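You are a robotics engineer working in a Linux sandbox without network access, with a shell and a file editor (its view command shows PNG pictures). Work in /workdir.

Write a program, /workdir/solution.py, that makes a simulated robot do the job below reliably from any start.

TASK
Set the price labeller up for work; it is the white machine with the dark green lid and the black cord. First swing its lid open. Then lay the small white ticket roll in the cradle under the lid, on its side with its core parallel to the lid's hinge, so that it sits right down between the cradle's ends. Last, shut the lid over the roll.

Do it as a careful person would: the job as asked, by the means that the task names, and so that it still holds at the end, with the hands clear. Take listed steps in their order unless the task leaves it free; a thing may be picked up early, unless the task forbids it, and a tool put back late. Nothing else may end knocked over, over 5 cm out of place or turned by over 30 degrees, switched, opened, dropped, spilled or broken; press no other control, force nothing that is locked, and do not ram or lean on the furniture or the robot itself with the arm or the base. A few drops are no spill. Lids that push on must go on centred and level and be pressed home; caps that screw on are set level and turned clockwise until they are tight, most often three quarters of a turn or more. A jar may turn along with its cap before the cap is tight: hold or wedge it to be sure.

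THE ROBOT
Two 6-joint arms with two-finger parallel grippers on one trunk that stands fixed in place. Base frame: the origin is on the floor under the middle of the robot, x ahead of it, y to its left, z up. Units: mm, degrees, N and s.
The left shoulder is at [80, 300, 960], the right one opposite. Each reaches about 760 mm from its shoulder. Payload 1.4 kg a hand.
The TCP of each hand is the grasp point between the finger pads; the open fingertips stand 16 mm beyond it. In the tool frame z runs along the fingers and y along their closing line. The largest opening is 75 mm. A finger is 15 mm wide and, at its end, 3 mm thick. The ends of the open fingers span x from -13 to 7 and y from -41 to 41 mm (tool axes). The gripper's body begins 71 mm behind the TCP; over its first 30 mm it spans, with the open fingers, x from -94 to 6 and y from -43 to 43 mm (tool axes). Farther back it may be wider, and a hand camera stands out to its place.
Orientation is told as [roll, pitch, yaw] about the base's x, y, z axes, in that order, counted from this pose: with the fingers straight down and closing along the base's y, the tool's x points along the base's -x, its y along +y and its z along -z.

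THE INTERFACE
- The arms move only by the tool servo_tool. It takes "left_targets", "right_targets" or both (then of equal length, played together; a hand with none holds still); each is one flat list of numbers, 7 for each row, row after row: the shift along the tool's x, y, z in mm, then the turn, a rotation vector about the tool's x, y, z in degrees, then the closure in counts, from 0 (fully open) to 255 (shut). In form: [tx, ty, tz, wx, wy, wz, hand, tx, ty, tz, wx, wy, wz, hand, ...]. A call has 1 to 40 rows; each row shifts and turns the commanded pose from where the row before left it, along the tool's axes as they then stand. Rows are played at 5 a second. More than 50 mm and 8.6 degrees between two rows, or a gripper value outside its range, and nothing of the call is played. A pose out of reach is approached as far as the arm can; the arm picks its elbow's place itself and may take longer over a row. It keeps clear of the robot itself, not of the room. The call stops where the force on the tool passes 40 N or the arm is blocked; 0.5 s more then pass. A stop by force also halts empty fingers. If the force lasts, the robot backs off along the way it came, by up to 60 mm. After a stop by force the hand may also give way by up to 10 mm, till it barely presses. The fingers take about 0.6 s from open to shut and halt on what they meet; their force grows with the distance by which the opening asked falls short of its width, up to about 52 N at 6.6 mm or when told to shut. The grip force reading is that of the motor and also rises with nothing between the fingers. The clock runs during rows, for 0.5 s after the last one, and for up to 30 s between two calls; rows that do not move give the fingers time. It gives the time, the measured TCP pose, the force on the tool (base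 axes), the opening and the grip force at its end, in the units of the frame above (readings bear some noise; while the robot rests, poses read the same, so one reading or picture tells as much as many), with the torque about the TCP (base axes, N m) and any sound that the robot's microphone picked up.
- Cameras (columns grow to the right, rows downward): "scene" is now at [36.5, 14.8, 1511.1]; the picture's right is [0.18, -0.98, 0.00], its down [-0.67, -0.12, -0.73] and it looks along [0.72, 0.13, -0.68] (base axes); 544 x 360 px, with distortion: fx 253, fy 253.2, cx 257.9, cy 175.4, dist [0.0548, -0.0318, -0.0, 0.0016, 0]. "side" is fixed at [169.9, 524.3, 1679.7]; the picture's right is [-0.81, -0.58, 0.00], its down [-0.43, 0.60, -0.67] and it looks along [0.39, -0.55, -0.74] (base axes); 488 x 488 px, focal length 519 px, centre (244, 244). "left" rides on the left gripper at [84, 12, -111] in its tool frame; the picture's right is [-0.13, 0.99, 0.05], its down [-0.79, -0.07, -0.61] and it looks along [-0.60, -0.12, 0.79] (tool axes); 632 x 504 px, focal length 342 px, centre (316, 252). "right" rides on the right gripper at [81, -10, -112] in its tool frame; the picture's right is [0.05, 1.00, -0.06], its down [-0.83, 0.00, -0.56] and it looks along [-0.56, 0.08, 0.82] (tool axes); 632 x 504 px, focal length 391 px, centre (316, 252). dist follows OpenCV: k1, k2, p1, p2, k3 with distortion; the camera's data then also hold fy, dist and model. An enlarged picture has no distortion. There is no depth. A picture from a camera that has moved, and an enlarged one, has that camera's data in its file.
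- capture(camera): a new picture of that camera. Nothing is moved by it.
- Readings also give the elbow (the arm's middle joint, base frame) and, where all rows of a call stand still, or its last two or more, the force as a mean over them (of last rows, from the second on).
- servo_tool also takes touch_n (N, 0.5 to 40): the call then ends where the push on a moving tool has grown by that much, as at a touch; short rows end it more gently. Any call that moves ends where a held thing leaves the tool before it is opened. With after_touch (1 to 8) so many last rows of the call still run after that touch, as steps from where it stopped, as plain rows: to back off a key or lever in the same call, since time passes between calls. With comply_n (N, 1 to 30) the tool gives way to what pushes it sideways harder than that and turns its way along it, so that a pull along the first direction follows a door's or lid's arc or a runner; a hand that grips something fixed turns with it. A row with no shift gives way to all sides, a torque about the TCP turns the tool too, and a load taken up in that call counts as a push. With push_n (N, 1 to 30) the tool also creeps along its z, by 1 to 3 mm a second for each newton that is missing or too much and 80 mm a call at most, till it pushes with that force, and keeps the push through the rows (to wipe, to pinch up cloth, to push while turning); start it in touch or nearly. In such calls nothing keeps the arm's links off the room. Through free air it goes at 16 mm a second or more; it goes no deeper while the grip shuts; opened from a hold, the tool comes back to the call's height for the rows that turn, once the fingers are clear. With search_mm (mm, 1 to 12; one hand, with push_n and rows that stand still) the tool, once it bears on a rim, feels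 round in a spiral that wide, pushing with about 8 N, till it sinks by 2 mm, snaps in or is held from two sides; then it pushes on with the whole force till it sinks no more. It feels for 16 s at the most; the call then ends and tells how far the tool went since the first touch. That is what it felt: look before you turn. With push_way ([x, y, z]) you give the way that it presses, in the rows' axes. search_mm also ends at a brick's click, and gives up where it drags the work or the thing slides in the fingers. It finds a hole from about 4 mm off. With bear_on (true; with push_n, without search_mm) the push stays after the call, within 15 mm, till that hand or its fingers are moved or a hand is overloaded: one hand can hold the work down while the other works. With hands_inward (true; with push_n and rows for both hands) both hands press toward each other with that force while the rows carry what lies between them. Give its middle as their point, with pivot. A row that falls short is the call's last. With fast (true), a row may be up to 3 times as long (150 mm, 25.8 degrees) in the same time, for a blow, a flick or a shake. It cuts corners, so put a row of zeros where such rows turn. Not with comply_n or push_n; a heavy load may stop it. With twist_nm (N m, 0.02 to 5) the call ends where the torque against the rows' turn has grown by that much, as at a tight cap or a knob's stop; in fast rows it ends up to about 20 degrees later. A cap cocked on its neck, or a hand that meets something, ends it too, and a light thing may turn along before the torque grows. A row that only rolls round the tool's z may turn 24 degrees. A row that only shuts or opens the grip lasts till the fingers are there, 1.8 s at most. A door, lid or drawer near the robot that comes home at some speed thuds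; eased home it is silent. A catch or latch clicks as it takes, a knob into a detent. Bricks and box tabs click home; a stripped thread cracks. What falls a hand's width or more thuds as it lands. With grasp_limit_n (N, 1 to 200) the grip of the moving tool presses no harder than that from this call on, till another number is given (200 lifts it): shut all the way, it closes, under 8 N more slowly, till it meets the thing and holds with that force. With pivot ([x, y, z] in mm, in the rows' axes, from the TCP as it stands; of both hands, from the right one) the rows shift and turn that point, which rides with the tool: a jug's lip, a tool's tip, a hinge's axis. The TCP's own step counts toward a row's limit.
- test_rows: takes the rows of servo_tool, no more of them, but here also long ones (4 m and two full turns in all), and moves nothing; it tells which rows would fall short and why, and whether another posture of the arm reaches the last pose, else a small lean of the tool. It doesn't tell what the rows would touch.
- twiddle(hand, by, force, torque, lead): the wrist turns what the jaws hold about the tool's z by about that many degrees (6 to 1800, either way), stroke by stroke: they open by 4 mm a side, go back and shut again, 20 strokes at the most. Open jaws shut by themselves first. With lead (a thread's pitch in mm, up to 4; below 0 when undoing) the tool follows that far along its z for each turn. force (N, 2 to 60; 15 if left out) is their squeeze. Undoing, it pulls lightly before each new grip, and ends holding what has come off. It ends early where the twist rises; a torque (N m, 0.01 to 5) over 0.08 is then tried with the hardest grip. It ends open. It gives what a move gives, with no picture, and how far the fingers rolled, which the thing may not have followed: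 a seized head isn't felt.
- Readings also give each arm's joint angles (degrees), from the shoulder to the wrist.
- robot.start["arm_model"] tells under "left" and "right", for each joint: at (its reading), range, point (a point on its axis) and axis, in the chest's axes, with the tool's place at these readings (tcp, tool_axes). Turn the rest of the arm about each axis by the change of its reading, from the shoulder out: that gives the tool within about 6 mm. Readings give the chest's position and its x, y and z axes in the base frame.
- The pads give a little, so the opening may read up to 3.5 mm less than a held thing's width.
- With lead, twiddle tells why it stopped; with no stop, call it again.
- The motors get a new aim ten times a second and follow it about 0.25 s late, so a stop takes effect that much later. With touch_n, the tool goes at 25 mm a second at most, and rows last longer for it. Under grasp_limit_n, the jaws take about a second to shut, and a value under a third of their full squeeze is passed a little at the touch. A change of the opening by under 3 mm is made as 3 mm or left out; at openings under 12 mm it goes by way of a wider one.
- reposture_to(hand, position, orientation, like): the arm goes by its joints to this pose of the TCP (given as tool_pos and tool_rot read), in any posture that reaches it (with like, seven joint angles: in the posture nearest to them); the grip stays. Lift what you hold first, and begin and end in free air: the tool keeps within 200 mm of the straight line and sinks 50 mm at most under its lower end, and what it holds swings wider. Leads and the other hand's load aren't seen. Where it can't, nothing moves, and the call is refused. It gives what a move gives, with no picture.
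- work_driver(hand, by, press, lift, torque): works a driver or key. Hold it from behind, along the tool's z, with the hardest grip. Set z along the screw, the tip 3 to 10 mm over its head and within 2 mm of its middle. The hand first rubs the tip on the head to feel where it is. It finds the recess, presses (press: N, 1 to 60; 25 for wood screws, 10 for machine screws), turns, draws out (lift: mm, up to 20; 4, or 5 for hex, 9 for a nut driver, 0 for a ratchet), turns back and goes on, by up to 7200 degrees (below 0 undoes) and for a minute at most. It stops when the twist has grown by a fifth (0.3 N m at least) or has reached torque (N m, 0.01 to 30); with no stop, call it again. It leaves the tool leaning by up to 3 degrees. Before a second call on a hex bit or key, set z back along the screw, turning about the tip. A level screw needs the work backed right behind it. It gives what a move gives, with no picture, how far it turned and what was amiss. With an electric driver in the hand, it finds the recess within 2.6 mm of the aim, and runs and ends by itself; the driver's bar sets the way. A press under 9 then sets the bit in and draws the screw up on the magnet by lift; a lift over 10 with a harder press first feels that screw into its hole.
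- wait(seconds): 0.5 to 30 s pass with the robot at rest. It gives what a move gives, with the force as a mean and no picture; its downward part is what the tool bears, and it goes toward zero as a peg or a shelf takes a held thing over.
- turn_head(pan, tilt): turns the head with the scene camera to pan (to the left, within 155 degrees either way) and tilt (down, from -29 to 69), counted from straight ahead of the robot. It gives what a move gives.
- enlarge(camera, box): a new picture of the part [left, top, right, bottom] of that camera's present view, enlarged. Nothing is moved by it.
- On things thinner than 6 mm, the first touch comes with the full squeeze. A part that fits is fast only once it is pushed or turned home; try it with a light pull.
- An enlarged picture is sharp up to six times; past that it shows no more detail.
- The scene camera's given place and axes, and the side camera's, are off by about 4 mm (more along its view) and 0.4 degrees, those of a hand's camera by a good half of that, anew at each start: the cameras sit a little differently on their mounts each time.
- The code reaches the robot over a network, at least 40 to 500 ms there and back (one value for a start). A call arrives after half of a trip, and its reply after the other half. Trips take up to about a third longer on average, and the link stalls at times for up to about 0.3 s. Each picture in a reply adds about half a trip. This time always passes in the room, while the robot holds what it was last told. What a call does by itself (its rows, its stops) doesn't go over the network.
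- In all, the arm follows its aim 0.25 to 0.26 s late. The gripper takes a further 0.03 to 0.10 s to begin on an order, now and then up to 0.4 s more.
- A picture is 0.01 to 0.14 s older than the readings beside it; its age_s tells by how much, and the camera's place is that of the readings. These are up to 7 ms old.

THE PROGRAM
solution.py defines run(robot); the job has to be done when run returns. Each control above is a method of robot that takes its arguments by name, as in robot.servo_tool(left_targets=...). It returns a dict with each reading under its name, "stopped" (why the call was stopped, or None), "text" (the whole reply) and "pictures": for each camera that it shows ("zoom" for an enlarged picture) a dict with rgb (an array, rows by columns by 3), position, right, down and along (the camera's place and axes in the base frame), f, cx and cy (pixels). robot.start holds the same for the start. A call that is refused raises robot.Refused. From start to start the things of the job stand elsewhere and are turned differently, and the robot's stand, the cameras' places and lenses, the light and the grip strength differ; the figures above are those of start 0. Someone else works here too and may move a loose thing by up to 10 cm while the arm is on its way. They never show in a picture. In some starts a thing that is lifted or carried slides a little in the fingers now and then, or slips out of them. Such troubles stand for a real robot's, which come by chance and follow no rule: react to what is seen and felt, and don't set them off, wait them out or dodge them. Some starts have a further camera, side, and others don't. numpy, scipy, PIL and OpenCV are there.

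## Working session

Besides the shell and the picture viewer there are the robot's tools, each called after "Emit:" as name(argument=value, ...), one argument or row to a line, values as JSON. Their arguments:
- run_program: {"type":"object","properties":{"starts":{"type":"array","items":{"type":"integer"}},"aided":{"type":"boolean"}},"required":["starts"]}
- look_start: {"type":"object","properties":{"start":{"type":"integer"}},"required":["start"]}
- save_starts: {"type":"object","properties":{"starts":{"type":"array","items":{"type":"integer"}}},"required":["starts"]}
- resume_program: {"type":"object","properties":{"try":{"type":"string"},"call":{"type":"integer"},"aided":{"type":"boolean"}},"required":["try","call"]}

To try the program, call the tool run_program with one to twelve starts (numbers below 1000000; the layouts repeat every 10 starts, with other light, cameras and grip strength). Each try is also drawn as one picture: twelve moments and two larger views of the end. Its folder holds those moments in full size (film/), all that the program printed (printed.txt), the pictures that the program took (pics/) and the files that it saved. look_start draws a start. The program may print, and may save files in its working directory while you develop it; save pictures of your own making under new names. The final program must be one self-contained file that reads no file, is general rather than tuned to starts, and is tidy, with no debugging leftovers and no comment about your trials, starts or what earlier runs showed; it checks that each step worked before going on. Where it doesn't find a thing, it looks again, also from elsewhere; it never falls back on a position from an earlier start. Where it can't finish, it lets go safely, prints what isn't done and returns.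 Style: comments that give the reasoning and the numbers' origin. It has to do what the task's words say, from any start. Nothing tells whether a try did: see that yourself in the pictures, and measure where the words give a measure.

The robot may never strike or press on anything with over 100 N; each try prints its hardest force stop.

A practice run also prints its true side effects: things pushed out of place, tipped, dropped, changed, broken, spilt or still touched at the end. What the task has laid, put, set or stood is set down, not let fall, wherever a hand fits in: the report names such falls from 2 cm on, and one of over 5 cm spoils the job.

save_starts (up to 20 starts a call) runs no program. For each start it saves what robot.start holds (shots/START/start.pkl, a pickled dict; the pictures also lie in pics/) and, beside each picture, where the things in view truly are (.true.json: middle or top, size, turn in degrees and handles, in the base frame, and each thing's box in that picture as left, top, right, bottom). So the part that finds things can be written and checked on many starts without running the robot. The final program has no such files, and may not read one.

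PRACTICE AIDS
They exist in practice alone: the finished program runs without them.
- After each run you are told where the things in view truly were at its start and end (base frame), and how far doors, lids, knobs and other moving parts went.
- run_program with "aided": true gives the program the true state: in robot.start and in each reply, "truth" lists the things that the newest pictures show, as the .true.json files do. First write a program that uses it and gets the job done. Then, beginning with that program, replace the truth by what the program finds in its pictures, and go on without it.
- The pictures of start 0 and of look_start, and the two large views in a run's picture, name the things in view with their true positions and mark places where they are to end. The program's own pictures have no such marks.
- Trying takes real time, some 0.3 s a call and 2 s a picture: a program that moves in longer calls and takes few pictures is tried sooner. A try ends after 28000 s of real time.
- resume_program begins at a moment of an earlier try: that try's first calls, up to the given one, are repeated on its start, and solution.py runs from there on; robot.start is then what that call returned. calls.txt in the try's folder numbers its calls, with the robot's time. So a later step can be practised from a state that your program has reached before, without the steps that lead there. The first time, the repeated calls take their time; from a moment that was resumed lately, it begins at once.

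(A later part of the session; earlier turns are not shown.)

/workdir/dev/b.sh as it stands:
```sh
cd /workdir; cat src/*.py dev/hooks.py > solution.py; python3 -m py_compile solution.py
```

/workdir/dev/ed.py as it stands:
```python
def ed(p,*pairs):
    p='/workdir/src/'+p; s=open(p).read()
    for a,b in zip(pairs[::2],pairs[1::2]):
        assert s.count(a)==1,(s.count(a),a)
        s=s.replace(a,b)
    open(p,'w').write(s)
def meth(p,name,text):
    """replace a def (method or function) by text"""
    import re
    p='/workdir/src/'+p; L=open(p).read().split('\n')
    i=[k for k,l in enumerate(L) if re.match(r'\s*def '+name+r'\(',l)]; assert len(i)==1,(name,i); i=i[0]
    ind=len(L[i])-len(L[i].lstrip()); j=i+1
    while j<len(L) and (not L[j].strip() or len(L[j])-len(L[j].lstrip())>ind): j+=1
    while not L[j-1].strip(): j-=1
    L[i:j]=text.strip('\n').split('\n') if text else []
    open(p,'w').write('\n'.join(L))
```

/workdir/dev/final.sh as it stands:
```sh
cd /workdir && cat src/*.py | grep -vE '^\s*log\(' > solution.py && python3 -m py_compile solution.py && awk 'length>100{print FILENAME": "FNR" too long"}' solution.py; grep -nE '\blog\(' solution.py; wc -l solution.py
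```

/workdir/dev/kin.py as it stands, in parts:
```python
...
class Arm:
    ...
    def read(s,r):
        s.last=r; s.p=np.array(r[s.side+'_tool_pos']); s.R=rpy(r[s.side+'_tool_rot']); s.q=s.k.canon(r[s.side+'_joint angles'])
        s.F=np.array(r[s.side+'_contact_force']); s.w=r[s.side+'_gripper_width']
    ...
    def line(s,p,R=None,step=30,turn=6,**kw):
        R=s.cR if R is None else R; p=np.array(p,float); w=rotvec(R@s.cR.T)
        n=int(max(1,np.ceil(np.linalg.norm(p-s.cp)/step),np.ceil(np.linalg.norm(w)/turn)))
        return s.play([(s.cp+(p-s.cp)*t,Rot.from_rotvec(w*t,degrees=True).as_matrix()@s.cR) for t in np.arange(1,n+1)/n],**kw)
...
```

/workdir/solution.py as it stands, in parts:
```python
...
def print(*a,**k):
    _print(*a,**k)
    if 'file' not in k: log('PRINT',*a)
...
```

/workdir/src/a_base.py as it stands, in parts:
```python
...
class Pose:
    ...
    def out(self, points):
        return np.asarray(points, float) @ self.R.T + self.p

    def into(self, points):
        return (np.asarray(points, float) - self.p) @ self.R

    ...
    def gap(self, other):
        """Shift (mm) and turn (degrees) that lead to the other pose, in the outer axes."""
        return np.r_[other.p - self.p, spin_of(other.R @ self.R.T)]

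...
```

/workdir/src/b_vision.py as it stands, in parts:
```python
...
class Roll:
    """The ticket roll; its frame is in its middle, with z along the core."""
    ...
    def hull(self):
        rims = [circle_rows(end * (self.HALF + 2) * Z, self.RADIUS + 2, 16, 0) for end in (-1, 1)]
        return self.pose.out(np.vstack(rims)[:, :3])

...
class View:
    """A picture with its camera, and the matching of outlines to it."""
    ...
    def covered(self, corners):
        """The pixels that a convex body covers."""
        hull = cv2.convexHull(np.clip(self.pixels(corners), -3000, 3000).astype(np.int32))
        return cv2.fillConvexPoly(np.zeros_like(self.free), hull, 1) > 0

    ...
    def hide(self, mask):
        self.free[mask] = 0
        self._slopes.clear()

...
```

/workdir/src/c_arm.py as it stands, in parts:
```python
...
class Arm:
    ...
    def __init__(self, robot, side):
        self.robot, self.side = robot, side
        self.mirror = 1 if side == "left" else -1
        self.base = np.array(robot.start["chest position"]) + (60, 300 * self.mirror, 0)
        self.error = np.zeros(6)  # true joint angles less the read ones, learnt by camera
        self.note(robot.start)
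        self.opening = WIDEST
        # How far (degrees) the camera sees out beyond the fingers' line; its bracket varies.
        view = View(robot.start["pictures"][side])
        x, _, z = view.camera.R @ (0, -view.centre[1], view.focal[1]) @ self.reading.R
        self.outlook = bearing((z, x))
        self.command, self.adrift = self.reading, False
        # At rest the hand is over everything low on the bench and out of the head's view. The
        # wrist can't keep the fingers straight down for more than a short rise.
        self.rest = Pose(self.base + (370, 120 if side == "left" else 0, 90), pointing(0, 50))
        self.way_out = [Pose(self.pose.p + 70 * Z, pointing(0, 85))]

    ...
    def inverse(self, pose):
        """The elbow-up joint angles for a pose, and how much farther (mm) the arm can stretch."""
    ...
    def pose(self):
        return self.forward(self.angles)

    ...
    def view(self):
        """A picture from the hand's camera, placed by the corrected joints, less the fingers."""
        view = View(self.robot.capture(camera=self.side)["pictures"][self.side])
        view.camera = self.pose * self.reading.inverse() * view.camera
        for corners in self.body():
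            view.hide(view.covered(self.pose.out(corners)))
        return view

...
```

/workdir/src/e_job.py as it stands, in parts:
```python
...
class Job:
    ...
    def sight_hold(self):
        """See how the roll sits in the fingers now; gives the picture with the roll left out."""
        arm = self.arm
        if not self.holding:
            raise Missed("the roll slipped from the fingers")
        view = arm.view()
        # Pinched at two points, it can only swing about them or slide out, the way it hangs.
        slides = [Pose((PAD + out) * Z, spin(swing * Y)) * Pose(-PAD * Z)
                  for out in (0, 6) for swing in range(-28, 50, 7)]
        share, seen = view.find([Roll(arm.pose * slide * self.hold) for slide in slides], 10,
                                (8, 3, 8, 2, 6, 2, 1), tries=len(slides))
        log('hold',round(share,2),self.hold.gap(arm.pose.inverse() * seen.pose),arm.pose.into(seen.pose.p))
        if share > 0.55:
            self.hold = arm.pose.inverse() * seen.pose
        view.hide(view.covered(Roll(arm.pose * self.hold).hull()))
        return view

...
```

```bash
cd /workdir; cp -r src src_033; python3 - <<'EOF'
exec(open('/workdir/dev/ed.py').read())
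ed('c_arm.py','''        # How far (degrees) the camera sees out beyond the fingers' line; its bracket varies.
        view = View(robot.start["pictures"][side])
''','''        view = View(robot.start["pictures"][side])
        self.bracket = view.camera.inverse() * self.reading  # the tool in the camera's frame
        # How far (degrees) the camera sees out beyond the fingers' line.
''','''            view.hide(view.covered(self.pose.out(corners)))''','''            view.hide(view.covered((view.camera * self.bracket).out(corners)))''')
ed('e_job.py','''        view = arm.view()
        # Pinched''','''        view = arm.view()
        tool = view.camera * arm.bracket  # the arm may have crept on since its last reading
        # Pinched''','''[Roll(arm.pose * slide * self.hold) for slide in slides], 10,''','''[Roll(tool * slide * self.hold) for slide in slides], 10,''',
'''self.hold.gap(arm.pose.inverse() * seen.pose),arm.pose.into(seen.pose.p))''','''self.hold.gap(tool.inverse() * seen.pose),tool.into(seen.pose.p),arm.pose.gap(tool))''',
'''            self.hold = arm.pose.inverse() * seen.pose
        view.hide(view.covered(Roll(arm.pose * self.hold).hull()))''','''            self.hold = tool.inverse() * seen.pose
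        view.hide(view.covered(Roll(tool * self.hold).hull()))''')
EOF
sh dev/b.sh
```

```text
(no output)
```

Emit:
run_program(
  starts=[7303,31240,48151,59262,60373,71484,82595,93606,104717,215828,326939,437044],
)

```text
start 7303: the program ran to its end; ended at 130 s after 70 calls; force stops 0; side effects: none; picture: runs/034_start7303/film.png
truly, at the start (base frame, mm): labeller roll lid middle [772.0, 138.0, 973.0], turned to -0.0 degrees (shut 0.0, open 105.0); ticket roll middle [480.0, 130.0, 895.0], turned -54.0 degrees; right bench drawer middle [482.0, 210.0, 748.0], slid to 0.0 (shut 0.0, open 330.0); delivery note middle [614.0, -76.0, 867.0], turned -96.0 degrees; print key middle [732.0, 55.0, 969.0], slid to -0.0 (shut 0.0, open 2.0); ink pad middle [822.0, -117.0, 875.0], turned -91.0 degrees
truly, at the end (base frame, mm): labeller roll lid middle [770.0, 136.0, 973.0], turned to -0.0 degrees (shut 0.0, open 105.0); ticket roll middle [775.0, 137.0, 930.0], turned 81.0 degrees; delivery note middle [614.0, -76.0, 867.0], turned -96.0 degrees; right bench drawer middle [482.0, 210.0, 748.0], slid to 0.0 (shut 0.0, open 330.0)
truly, parts that move: labeller roll lid turns from 0 (shut) to 105 (open) degrees: -0 at the start, -0 to 105 on the way, -0 at the end; right bench drawer slides from 0 (shut) to 330 (open) mm: 0 at the start, 0 to 0 on the way, 0 at the end; print key slides from 0 (shut) to 2 (open) mm: -0 at the start, -0 to -0 on the way, -0 at the end; clear key slides from 0 (shut) to 2 (open) mm: -0 at the start, -0 to -0 on the way, -0 at the end; surface spray trigger turns from 0 (shut) to 20 (open) degrees: -0 at the start, -0 to -0 on the way, -0 at the end

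start 31240: the program ran to its end; ended at 101 s after 54 calls; force stops 0; side effects: none; picture: runs/034_start31240/film.png
truly, at the start (base frame, mm): labeller roll lid middle [746.0, 87.0, 976.0], turned to 9.6 degrees (shut 0.0, open 105.0); ticket roll middle [481.0, 62.0, 888.0], turned -97.0 degrees; right bench drawer middle [453.0, 139.0, 740.0], slid to 0.0 (shut 0.0, open 330.0); delivery note middle [604.0, -138.0, 859.0], turned -93.0 degrees; ink pad middle [742.0, -218.0, 867.0], turned -96.0 degrees; print key middle [712.0, 1.0, 961.0], slid to -0.0 (shut 0.0, open 2.0)
truly, at the end (base frame, mm): labeller roll lid middle [746.0, 86.0, 965.0], turned to -0.0 degrees (shut 0.0, open 105.0); ticket roll middle [752.0, 89.0, 922.0], turned 90.0 degrees; delivery note middle [604.0, -138.0, 859.0], turned -93.0 degrees; ink pad middle [742.0, -218.0, 867.0], turned -96.0 degrees; toilet gel cap middle [707.0, 704.0, 1054.0], turned -113.0 degrees; toilet gel bottle middle [707.0, 704.0, 953.0], turned -113.0 degrees; right bench drawer middle [453.0, 139.0, 740.0], slid to 0.0 (shut 0.0, open 330.0); print key middle [712.0, 1.0, 961.0], slid to -0.0 (shut 0.0, open 2.0); boxed bulb middle [798.0, 626.0, 917.0], turned -94.0 degrees
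truly, parts that move: labeller roll lid turns from 0 (shut) to 105 (open) degrees: 9.6 at the start, -0 to 105 on the way, -0 at the end; right bench drawer slides from 0 (shut) to 330 (open) mm: 0 at the start, 0 to 0 on the way, 0 at the end; print key slides from 0 (shut) to 2 (open) mm: -0 at the start, -0 to -0 on the way, -0 at the end; clear key slides from 0 (shut) to 2 (open) mm: -0 at the start, -0 to -0 on the way, -0 at the end; surface spray trigger turns from 0 (shut) to 20 (open) degrees: -0 at the start, -0 to -0 on the way, -0 at the end

start 48151: the program ran to its end; ended at 134 s after 70 calls; force stops 0; side effects: none; picture: runs/034_start48151/film.png
truly, at the start (base frame, mm): labeller roll lid middle [753.0, 69.0, 975.0], turned to -0.0 degrees (shut 0.0, open 105.0); ticket roll middle [481.0, 13.0, 898.0], turned -97.0 degrees; right bench drawer middle [464.0, 143.0, 750.0], slid to 0.0 (shut 0.0, open 330.0); delivery note middle [595.0, -144.0, 869.0], turned -97.0 degrees; ink pad middle [766.0, -186.0, 877.0], turned -88.0 degrees
truly, at the end (base frame, mm): labeller roll lid middle [753.0, 67.0, 975.0], turned to -0.0 degrees (shut 0.0, open 105.0); ticket roll middle [754.0, 68.0, 932.0], turned 88.0 degrees; delivery note middle [595.0, -144.0, 869.0], turned -97.0 degrees; ink pad middle [766.0, -186.0, 877.0], turned -88.0 degrees; boxed bulb middle [767.0, 601.0, 927.0], turned -83.0 degrees; right bench drawer middle [464.0, 143.0, 750.0], slid to 0.0 (shut 0.0, open 330.0); print key middle [714.0, -16.0, 971.0], slid to -0.0 (shut 0.0, open 2.0); clear key middle [769.0, -22.0, 971.0], slid to -0.0 (shut 0.0, open 2.0)
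truly, parts that move: labeller roll lid turns from 0 (shut) to 105 (open) degrees: -0 at the start, -0 to 105 on the way, -0 at the end; right bench drawer slides from 0 (shut) to 330 (open) mm: 0 at the start, 0 to 0 on the way, 0 at the end; print key slides from 0 (shut) to 2 (open) mm: -0 at the start, -0 to -0 on the way, -0 at the end; clear key slides from 0 (shut) to 2 (open) mm: -0 at the start, -0 to -0 on the way, -0 at the end; surface spray trigger turns from 0 (shut) to 20 (open) degrees: -0 at the start, -0 to -0 on the way, -0 at the end

start 59262: the program ran to its end; ended at 167 s after 85 calls; force stops 0; side effects: none; picture: runs/034_start59262/film.png
truly, at the start (base frame, mm): labeller roll lid middle [757.0, 22.0, 992.0], turned to 16.8 degrees (shut 0.0, open 105.0); ticket roll middle [490.0, -1.0, 895.0], turned 79.0 degrees; labeller roll bay top [757.0, 22.0, 902.0], turned -1.0 degrees; right bench drawer middle [462.0, 64.0, 748.0], slid to 0.0 (shut 0.0, open 330.0); delivery note middle [621.0, -209.0, 867.0], turned -91.0 degrees; ink pad middle [785.0, -258.0, 875.0], turned -79.0 degrees
truly, at the end (base frame, mm): labeller roll lid middle [736.0, 29.0, 973.0], turned to -0.0 degrees (shut 0.0, open 105.0); ticket roll middle [730.0, 29.0, 930.0], turned 81.0 degrees; delivery note middle [621.0, -209.0, 867.0], turned -91.0 degrees; print key middle [693.0, -52.0, 969.0], slid to -0.0 (shut 0.0, open 2.0); ink pad middle [785.0, -258.0, 875.0], turned -79.0 degrees; toilet gel cap middle [686.0, 721.0, 1062.0], turned -164.0 degrees; boxed bulb middle [802.0, 533.0, 924.0], turned -64.0 degrees; toilet gel bottle middle [686.0, 721.0, 961.0], turned -164.0 degrees; clear key middle [747.0,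 -60.0, 969.0], slid to -0.0 (shut 0.0, open 2.0)
truly, parts that move: labeller roll lid turns from 0 (shut) to 105 (open) degrees: 16.8 at the start, -0 to 105 on the way, -0 at the end; right bench drawer slides from 0 (shut) to 330 (open) mm: 0 at the start, 0 to 0 on the way, 0 at the end; print key slides from 0 (shut) to 2 (open) mm: -0 at the start, -0 to -0 on the way, -0 at the end; clear key slides from 0 (shut) to 2 (open) mm: -0 at the start, -0 to -0 on the way, -0 at the end; surface spray trigger turns from 0 (shut) to 20 (open) degrees: -0 at the start, -0 to -0 on the way, -0 at the end

start 60373: the program ran to its end; ended at 187 s after 87 calls; force stops 0; side effects: none; picture: runs/034_start60373/film.png
truly, at the start (base frame, mm): labeller roll lid middle [772.0, 138.0, 973.0], turned to -0.0 degrees (shut 0.0, open 105.0); ticket roll middle [480.0, 130.0, 895.0], turned -54.0 degrees; right bench drawer middle [482.0, 210.0, 748.0], slid to 0.0 (shut 0.0, open 330.0); delivery note middle [614.0, -76.0, 867.0], turned -96.0 degrees; print key middle [732.0, 55.0, 969.0], slid to -0.0 (shut 0.0, open 2.0); ink pad middle [822.0, -117.0, 875.0], turned -91.0 degrees
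truly, at the end (base frame, mm): labeller roll lid middle [761.0, 139.0, 973.0], turned to -0.0 degrees (shut 0.0, open 105.0); ticket roll middle [762.0, 140.0, 930.0], turned 79.0 degrees; delivery note middle [614.0, -76.0, 867.0], turned -96.0 degrees; right bench drawer middle [482.0, 210.0, 748.0], slid to 0.0 (shut 0.0, open 330.0)
truly, parts that move: labeller roll lid turns from 0 (shut) to 105 (open) degrees: -0 at the start, -0 to 105 on the way, -0 at the end; right bench drawer slides from 0 (shut) to 330 (open) mm: 0 at the start, 0 to 0 on the way, 0 at the end; print key slides from 0 (shut) to 2 (open) mm: -0 at the start, -0 to -0 on the way, -0 at the end; clear key slides from 0 (shut) to 2 (open) mm: -0 at the start, -0 to -0 on the way, -0 at the end; surface spray trigger turns from 0 (shut) to 20 (open) degrees: -0 at the start, -0 to -0 on the way, -0 at the end

start 71484: the program ran to its end; ended at 128 s after 67 calls; force stops 0; side effects: none; picture: runs/034_start71484/film.png
truly, at the start (base frame, mm): labeller roll lid middle [784.0, 176.0, 975.0], turned to -0.0 degrees (shut 0.0, open 105.0); ticket roll middle [494.0, 93.0, 897.0], turned 117.0 degrees; right bench drawer middle [487.0, 202.0, 750.0], slid to 0.0 (shut 0.0, open 330.0); delivery note middle [663.0, -60.0, 869.0], turned -87.0 degrees
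truly, at the end (base frame, mm): labeller roll lid middle [784.0, 175.0, 975.0], turned to -0.0 degrees (shut 0.0, open 105.0); ticket roll middle [776.0, 177.0, 932.0], turned 93.0 degrees; right bench drawer middle [487.0, 202.0, 750.0], slid to 0.0 (shut 0.0, open 330.0); delivery note middle [663.0, -60.0, 869.0], turned -87.0 degrees; boxed bulb middle [721.0, 725.0, 926.0], turned -114.0 degrees
truly, parts that move: labeller roll lid turns from 0 (shut) to 105 (open) degrees: -0 at the start, -0 to 105 on the way, -0 at the end; right bench drawer slides from 0 (shut) to 330 (open) mm: 0 at the start, 0 to 0 on the way, 0 at the end; print key slides from 0 (shut) to 2 (open) mm: -0 at the start, -0 to -0 on the way, -0 at the end; clear key slides from 0 (shut) to 2 (open) mm: -0 at the start, -0 to -0 on the way, -0 at the end; surface spray trigger turns from 0 (shut) to 20 (open) degrees: -0 at the start, -0 to -0 on the way, -0 at the end

start 82595: the program ran to its end; ended at 146 s after 82 calls; force stops 0; side effects: none; picture: runs/034_start82595/film.png
truly, at the start (base frame, mm): labeller roll lid middle [768.0, 42.0, 980.0], turned to 10.1 degrees (shut 0.0, open 105.0); ticket roll middle [504.0, -40.0, 891.0], turned 85.0 degrees; delivery note middle [646.0, -195.0, 863.0], turned -87.0 degrees; right bench drawer middle [471.0, 67.0, 743.0], slid to 0.0 (shut 0.0, open 330.0); boxed bulb middle [686.0, 579.0, 920.0], turned -18.0 degrees; ink pad middle [840.0, -254.0, 871.0], turned -79.0 degrees; print key middle [742.0, -47.0, 964.0], slid to -0.0 (shut 0.0, open 2.0)
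truly, at the end (base frame, mm): labeller roll lid middle [739.0, 55.0, 968.0], turned to -0.0 degrees (shut 0.0, open 105.0); ticket roll middle [731.0, 56.0, 926.0], turned -98.0 degrees; delivery note middle [646.0, -195.0, 863.0], turned -87.0 degrees; boxed bulb middle [686.0, 579.0, 920.0], turned -18.0 degrees; toilet gel cap middle [714.0, 676.0, 1057.0], turned -117.0 degrees; print key middle [698.0, -27.0, 964.0], slid to -0.0 (shut 0.0, open 2.0); toilet gel bottle middle [714.0, 676.0, 957.0], turned -117.0 degrees; clear key middle [752.0, -35.0, 964.0], slid to -0.0 (shut 0.0, open 2.0); ink pad middle [840.0, -254.0, 871.0], turned -79.0 degrees
truly, parts that move: labeller roll lid turns from 0 (shut) to 105 (open) degrees: 10.1 at the start, -0 to 104.8 on the way, -0 at the end; right bench drawer slides from 0 (shut) to 330 (open) mm: 0 at the start, 0 to 0 on the way, 0 at the end; print key slides from 0 (shut) to 2 (open) mm: -0 at the start, -0 to -0 on the way, -0 at the end; clear key slides from 0 (shut) to 2 (open) mm: -0 at the start, -0 to -0 on the way, -0 at the end; surface spray trigger turns from 0 (shut) to 20 (open) degrees: -0 at the start, -0 to -0 on the way, -0 at the end

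start 93606: the program ran to its end; ended at 114 s after 70 calls; force stops 0; side effects: none; picture: runs/034_start93606/film.png
truly, at the start (base frame, mm): labeller roll lid middle [779.0, 154.0, 970.0], turned to 10.9 degrees (shut 0.0, open 105.0); ticket roll middle [487.0, 92.0, 880.0], turned -35.0 degrees; labeller roll bay top [779.0, 155.0, 886.0], turned 7.0 degrees; right bench drawer middle [481.0, 157.0, 732.0], slid to 0.0 (shut 0.0, open 330.0); delivery note middle [675.0, -92.0, 852.0], turned -83.0 degrees; print key middle [760.0, 63.0, 953.0], slid to -0.0 (shut 0.0, open 2.0)
truly, at the end (base frame, mm): labeller roll lid middle [779.0, 153.0, 957.0], turned to -0.0 degrees (shut 0.0, open 105.0); ticket roll middle [773.0, 154.0, 914.0], turned 96.0 degrees; labeller roll bay top [779.0, 155.0, 886.0], turned 7.0 degrees; delivery note middle [675.0, -92.0, 852.0], turned -83.0 degrees; right bench drawer middle [481.0, 157.0, 732.0], slid to 0.0 (shut 0.0, open 330.0)
truly, parts that move: labeller roll lid turns from 0 (shut) to 105 (open) degrees: 10.9 at the start, -0 to 104.8 on the way, -0 at the end; right bench drawer slides from 0 (shut) to 330 (open) mm: 0 at the start, 0 to 0 on the way, 0 at the end; print key slides from 0 (shut) to 2 (open) mm: -0 at the start, -0 to -0 on the way, -0 at the end; clear key slides from 0 (shut) to 2 (open) mm: -0 at the start, -0 to -0 on the way, -0 at the end; surface spray trigger turns from 0 (shut) to 20 (open) degrees: -0 at the start, -0 to -0 on the way, -0 at the end

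start 104717: the program ran to its end; ended at 118 s after 69 calls; force stops 0; side effects: none; picture: runs/034_start104717/film.png
truly, at the start (base frame, mm): labeller roll lid middle [789.0, 267.0, 967.0], turned to -0.0 degrees (shut 0.0, open 105.0); ticket roll middle [501.0, 182.0, 890.0], turned -177.0 degrees; right bench drawer middle [491.0, 276.0, 742.0], slid to 0.0 (shut 0.0, open 330.0); delivery note middle [682.0, 24.0, 861.0], turned -84.0 degrees; print key middle [768.0, 178.0, 963.0], slid to -0.0 (shut 0.0, open 2.0); clear key middle [823.0, 183.0, 963.0], slid to -0.0 (shut 0.0, open 2.0)
truly, at the end (base frame, mm): labeller roll lid middle [789.0, 265.0, 967.0], turned to -0.0 degrees (shut 0.0, open 105.0); ticket roll middle [794.0, 267.0, 924.0], turned 101.0 degrees; right bench drawer middle [491.0, 276.0, 742.0], slid to 0.0 (shut 0.0, open 330.0); print key middle [769.0, 176.0, 963.0], slid to -0.0 (shut 0.0, open 2.0)
truly, parts that move: labeller roll lid turns from 0 (shut) to 105 (open) degrees: -0 at the start, -0 to 105 on the way, -0 at the end; right bench drawer slides from 0 (shut) to 330 (open) mm: 0 at the start, 0 to 0 on the way, 0 at the end; print key slides from 0 (shut) to 2 (open) mm: -0 at the start, -0 to -0 on the way, -0 at the end; clear key slides from 0 (shut) to 2 (open) mm: -0 at the start, -0 to -0 on the way, -0 at the end; surface spray trigger turns from 0 (shut) to 20 (open) degrees: -0 at the start, -0 to -0 on the way, -0 at the end

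start 215828: the program ran to its end; ended at 97 s after 52 calls; force stops 0; side effects: none; picture: runs/034_start215828/film.png
truly, at the start (base frame, mm): labeller roll lid middle [764.0, 235.0, 960.0], turned to -0.0 degrees (shut 0.0, open 105.0); ticket roll middle [486.0, 123.0, 883.0], turned 112.0 degrees; right bench drawer middle [467.0, 253.0, 735.0], slid to 0.0 (shut 0.0, open 330.0); print key middle [741.0, 147.0, 956.0], slid to -0.0 (shut 0.0, open 2.0); delivery note middle [650.0, -4.0, 854.0], turned -86.0 degrees; clear key middle [796.0, 151.0, 956.0], slid to -0.0 (shut 0.0, open 2.0)
truly, at the end (base frame, mm): labeller roll lid middle [765.0, 230.0, 960.0], turned to -0.0 degrees (shut 0.0, open 105.0); ticket roll middle [767.0, 235.0, 917.0], turned -86.0 degrees; right bench drawer middle [467.0, 253.0, 735.0], slid to 0.0 (shut 0.0, open 330.0); delivery note middle [650.0, -4.0, 854.0], turned -86.0 degrees; print key middle [743.0, 141.0, 956.0], slid to -0.0 (shut 0.0, open 2.0)
truly, parts that move: labeller roll lid turns from 0 (shut) to 105 (open) degrees: -0 at the start, -0 to 105 on the way, -0 at the end; right bench drawer slides from 0 (shut) to 330 (open) mm: 0 at the start, 0 to 0 on the way, 0 at the end; print key slides from 0 (shut) to 2 (open) mm: -0 at the start, -0 to -0 on the way, -0 at the end; clear key slides from 0 (shut) to 2 (open) mm: -0 at the start, -0 to -0 on the way, -0 at the end; surface spray trigger turns from 0 (shut) to 20 (open) degrees: -0 at the start, -0 to -0 on the way, -0 at the end

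start 326939: the program ran to its end; ended at 143 s after 83 calls; force stops 0; side effects: none; picture: runs/034_start326939/film.png
truly, at the start (base frame, mm): labeller roll lid middle [773.0, 14.0, 967.0], turned to -0.0 degrees (shut 0.0, open 105.0); ticket roll middle [487.0, 0.0, 890.0], turned 66.0 degrees; delivery note middle [616.0, -200.0, 862.0], turned -97.0 degrees; right bench drawer middle [484.0, 87.0, 742.0], slid to 0.0 (shut 0.0, open 330.0); ink pad middle [779.0, -255.0, 870.0], turned -95.0 degrees; print key middle [734.0, -69.0, 963.0], slid to -0.0 (shut 0.0, open 2.0)
truly, at the end (base frame, mm): labeller roll lid middle [747.0, 29.0, 967.0], turned to -0.0 degrees (shut 0.0, open 105.0); ticket roll middle [743.0, 30.0, 924.0], turned 72.0 degrees; delivery note middle [616.0, -200.0, 862.0], turned -97.0 degrees; print key middle [692.0, -44.0, 963.0], slid to -0.0 (shut 0.0, open 2.0); ink pad middle [779.0, -255.0, 870.0], turned -95.0 degrees; clear key middle [745.0, -61.0, 963.0], slid to -0.0 (shut 0.0, open 2.0)
truly, parts that move: labeller roll lid turns from 0 (shut) to 105 (open) degrees: -0 at the start, -0 to 105 on the way, -0 at the end; right bench drawer slides from 0 (shut) to 330 (open) mm: 0 at the start, 0 to 0 on the way, 0 at the end; print key slides from 0 (shut) to 2 (open) mm: -0 at the start, -0 to -0 on the way, -0 at the end; clear key slides from 0 (shut) to 2 (open) mm: -0 at the start, -0 to -0 on the way, -0 at the end; surface spray trigger turns from 0 (shut) to 20 (open) degrees: -0 at the start, -0 to -0 on the way, -0 at the end

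start 437044: the program ran to its end; ended at 138 s after 72 calls; force stops 0; side effects: none; picture: runs/034_start437044/film.png
truly, at the start (base frame, mm): labeller roll lid middle [784.0, 176.0, 975.0], turned to -0.0 degrees (shut 0.0, open 105.0); ticket roll middle [494.0, 93.0, 897.0], turned 117.0 degrees; right bench drawer middle [487.0, 202.0, 750.0], slid to 0.0 (shut 0.0, open 330.0); delivery note middle [663.0, -60.0, 869.0], turned -87.0 degrees
truly, at the end (base frame, mm): labeller roll lid middle [785.0, 176.0, 975.0], turned to -0.0 degrees (shut 0.0, open 105.0); ticket roll middle [784.0, 181.0, 932.0], turned 93.0 degrees; right bench drawer middle [487.0, 202.0, 750.0], slid to 0.0 (shut 0.0, open 330.0); delivery note middle [663.0, -60.0, 869.0], turned -87.0 degrees; boxed bulb middle [721.0, 725.0, 926.0], turned -114.0 degrees
truly, parts that move: labeller roll lid turns from 0 (shut) to 105 (open) degrees: -0 at the start, -0 to 105 on the way, -0 at the end; right bench drawer slides from 0 (shut) to 330 (open) mm: 0 at the start, 0 to 0 on the way, 0 at the end; print key slides from 0 (shut) to 2 (open) mm: -0 at the start, -0 to -0 on the way, -0 at the end; clear key slides from 0 (shut) to 2 (open) mm: -0 at the start, -0 to -0 on the way, -0 at the end; surface spray trigger turns from 0 (shut) to 20 (open) degrees: -0 at the start, -0 to -0 on the way, -0 at the end
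```

```bash
cd /workdir; python3 dev/s.py 034; cat runs/034_*/printed.txt; grep -h "^hold" runs/034*/log.txt
```

```text
034_start104717 H(789,324,6)-0 m86 d-8 tug11 H106 ROLL(506,174) r79 r87 aside H106 ROLL(472,252) r91 r84 h97 m92 sink21 h99 sink22 dz2 H106 b96(5,-65,0.07) m84 press20 click H-0 !!END strayed 0
034_start215828 H(758,306,4)-0 m88 d-8 tug16 H(756,300,6)106 ROLL(486,126) r83 r84 h97(3,-0,4°) m90 sink10 h94 sink9 dz3 H106 b95(3,-62,-0.04) m82 press20 click H-0 !!END strayed 0
034_start31240 H(748,158,-3)10 m94 want0/39 m96 d-8 H106 ROLL(478,68) r99 r81 h95 m93 sink9 h100 sink9 dz9 STOP[grip<lay_roll:l 68.2 grip<lay_roll at [715] H106 b99(5,-64,0.05) m84 press20 click H0 !!END strayed 0
034_start326939 H(785,83,-6)-0 m93 want44/39 ROLL(492,3) r88 r81 aside m77 tray w10.5 H(766,97,-17)0 m94 d-8 tug11 H(772,96,-17)106 ROLL(434,194) r85 r86 h95 m92 sink21 h95 sink21 dz6 H106 b97(-5,-67,-0.00) m93 press20 click H0 !!END strayed 33
034_start437044 H(782,234,2)-0 m87 d-8 tug13 H106 ROLL(494,86) r87 r86 aside H106 ROLL(442,183) r89 r90 h97 m92 sink22 h99 sink22 dz3 H106 b96(-1,-62,-0.00) m87 press20 click H-0 !!END strayed -1
034_start48151 H(754,138,-6)-0 m87 want0/39 m88 d-8 tug11 H106 ROLL(475,14) r94 r96 aside H106 ROLL(445,186) r93 r94 h98 m93 sink16 h93 sink16 dz5 H106 b98(2,-66,0.06) m86 press20 click H-0 !!END strayed 1
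034_start59262 H(758,84,-1)17 m91 want22/39 ROLL(490,-2) r76 r89 aside m85 tray w11.5 H(745,93,-9)17 m85 want0/14 m88 d-8 H106 ROLL(452,203) r95 r95 h98 m94 sink15 h98 sink13 dz10 STOP[grip<lay_roll:l 129.9 grip<lay_roll at [69] H106 b96(-7,-67,-0.01) m87 press20 click H-0 !!END strayed 25
034_start60373 H(782,206,-6)-0 m88 want8/39 ROLL(484,133) r96 r84 aside m87 tray w9.6 H(778,209,-11)0 m92 want0/28 m90 d-8 tug17.5 H(775,206,-10)106 ROLL(450,256) r80 r80 h91 m92 sink14 h98 sink14 dz8 H106 b95(2,-64,-0.04) m87 press20 click H-0 !!END strayed 11
034_start71484 H(779,236,3)-0 m88 d-8 tug11 H106 ROLL(492,87) r86 r85 aside H106 ROLL(439,185) r92 r89 h97 m93 sink23 h100 sink23 dz3 H106 b97(-8,-65,-0.00) m85 press20 click H-0 !!END strayed 0
034_start7303 H(777,213,-6)-0 m89 want0/39 m89 d-8 tug11 H(774,211,-5)106 ROLL(479,137) r91 r86 aside H106 ROLL(446,257) r84 r78 h93 m84 sink19 h97 sink19 dz7 H106 b94(3,-66,-0.06) m86 press20 click H-0 !!END strayed 1
034_start82595 H(765,112,2)10 m89 want36/39 ROLL(504,-35) r84 r90 aside m90 tray w10.8 H(749,126,-8)10 m90 d-8 H106 ROLL(436,199) r88 r81 h90 m89 sink14 h96 sink15 dz6 H106 b95(-8,-65,-0.01) m88 press20 click H-0 !!END strayed 33
034_start93606 H(768,220,7)11 m93 d-9 H106 ROLL(486,91) r95 r95 aside H106 ROLL(444,194) r90 r95 h96 m93 sink20 h98 sink20 dz1 H106 b94(-5,-65,-0.01) m90 press20 click H-0 !!END strayed 1
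hold 0.97 [0.1 0.1 0.5 0.1 1.7 0.1] [ 2.9  0.6 29.6] [-0.1  0.2  0.2 -0.1 -0.   0.1]
hold 0.99 [-0.2 -0.   0.2 -0.1 -0.2 -0.7] [ 2.6  0.6 29.8] [ 0.1  0.4 -0.1 -0.1 -0.   0.1]
hold 0.97 [ 3.2 -0.8 -0.1 -0.2  3.7  0.3] [-1.  -0.5 27.1] [-0.  -0.2 -0.4 -0.  -0.  -0. ]
hold 0.94 [ 0.3  0.   0.1 -0.   0.2  0. ] [-0.7 -0.5 27.2] [-0.  -0.4 -0.  -0.  -0.   0. ]
hold 0.95 [ 0.3  2.9 -0.4 -0.4  1.  -0.1] [-3.   2.5 28.1] [-0.2 -0.2 -0.2 -0.  -0.  -0. ]
hold 1.0 [-0.2 -0.   0.1  0.  -0.3  0. ] [-3.1  2.5 28.2] [-0.   0.   0.4 -0.1 -0.  -0. ]
hold 0.95 [-0.1  2.7  0.1  0.5  1.6 -1.7] [ 3.5  2.9 28.4] [ 0.1 -0.1  0.1 -0.  -0.  -0. ]
hold 0.95 [-0.2 -0.1 -0.1  0.  -0.3  0.1] [ 3.2  2.8 28.4] [-0.  -0.2 -0.4 -0.   0.  -0.1]
hold 0.97 [-0.8 -0.7 -0.1 -0.   1.3 -0.1] [ 2.4 -0.8 28.6] [ 0.5 -0.  -0.4  0.   0.   0. ]
hold 0.99 [-0.1 -0.   0.  -0.  -0.1  0.4] [ 2.2 -0.8 28.6] [ 0.9  0.8  3.7 -0.1 -0.6  0.2]
hold 0.98 [-0.3 -0.2  1.2  1.   0.3 -0.5] [-0.3 -0.3 31.6] [ 0.1  0.5  0.1  0.  -0.1  0.1]
hold 0.93 [-0.1  0.   0.1  0.1 -0.2  0. ] [-0.3 -0.2 31.6] [-0.   0.5  0.3 -0.1 -0.1  0. ]
hold 0.98 [-0.5 -1.3  1.6  0.1  0.8 -0.7] [-0.3  0.3 32.5] [-0.1 -0.2 -0.1 -0.   0.  -0.1]
hold 0.98 [-0.3 -0.   0.2  0.  -0.3  1. ] [-0.6  0.2 32.7] [ 0.1  0.2  1.2 -0.2 -0.  -0.1]
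hold 0.91 [ 0.6 -1.6  0.3  1.   0.7 -0.1] [ 1.  -2.3 30.3] [-0.3  0.4 -0.1  0.  -0.   0.1]
hold 0.98 [-0.1 -0.   0.1  0.2 -0.2  0. ] [ 0.9 -2.3 30.3] [-0.5  0.2 -2.  -0.   0.2  0.1]
hold 0.97 [-1.  -2.8  0.3  0.3  1.4  0.2] [ 1.4 -2.  28.2] [-0.1  0.5  0.2  0.1 -0.  -0. ]
hold 1.0 [-0.1 -0.  -0.2 -0.  -0.2 -0.4] [ 1.3 -2.  28. ] [-0.3 -0.  -0.4  0.1 -0.  -0. ]
hold 0.93 [-0.1  1.  -0.6  1.7  0.9 -0.6] [-0.7  0.9 28.5] [ 0.2  0.1 -0.2  0.   0.   0. ]
hold 0.97 [-0.   0.  -0.1  0.2 -0.3  0. ] [-0.7  1.  28.4] [ 0.1 -0.1  0.3  0.  -0.   0. ]
hold 0.9 [ 0.1 -1.9  0.6  0.3 -0.8 -0.6] [ 0.2 -1.8 29.7] [-0.6 -0.7 -0.  -0.1  0.1 -0.1]
hold 0.96 [ 0.   0.1 -0.2  0.2 -0.1  0. ] [ 0.2 -1.7 29.5] [-0.  -0.7 -0.  -0.1  0.1 -0.2]
hold 0.96 [-0.7  2.9  0.1  0.  -0.1 -0. ] [ 1.8  3.  27.7] [-0.2 -0.5  0.1  0.1  0.  -0.1]
hold 0.98 [-0.1 -0.  -0.  -0.1 -0.1 -0.8] [ 1.7  3.  27.7] [-0.2 -0.3 -0.5  0.1  0.1  0. ]
```

```bash
cd /workdir; sh dev/final.sh; python3 -m pyflakes solution.py 2>&1 | head; grep -nE "open\(|pickle|truth|DEV|TODO|start [0-9]|runs?/|\btrial|\btried\b|earlier" solution.py; python3 - <<'EOF'
import ast,re
s=open('/workdir/solution.py').read(); t=ast.parse(s)
names=[n.name for n in ast.walk(t) if isinstance(n,(ast.FunctionDef,ast.ClassDef))]+[n.id for n in ast.walk(t) if isinstance(n,ast.Name) and isinstance(n.ctx,ast.Store)]+[n.attr for n in ast.walk(t) if isinstance(n,ast.Attribute) and isinstance(n.ctx,ast.Store)]
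print('used once only:',[n for n in set(names) if len(re.findall(r'\b'+n+r'\b',s))<2])
EOF
```

```text
419:        red, green, blue = np.log(cv2.GaussianBlur(self.rgb, (0, 0), 1.0)).transpose(2, 0, 1)
1207 solution.py
python3.13: No module named pyflakes
used once only: ['__mul__', 'run']
```

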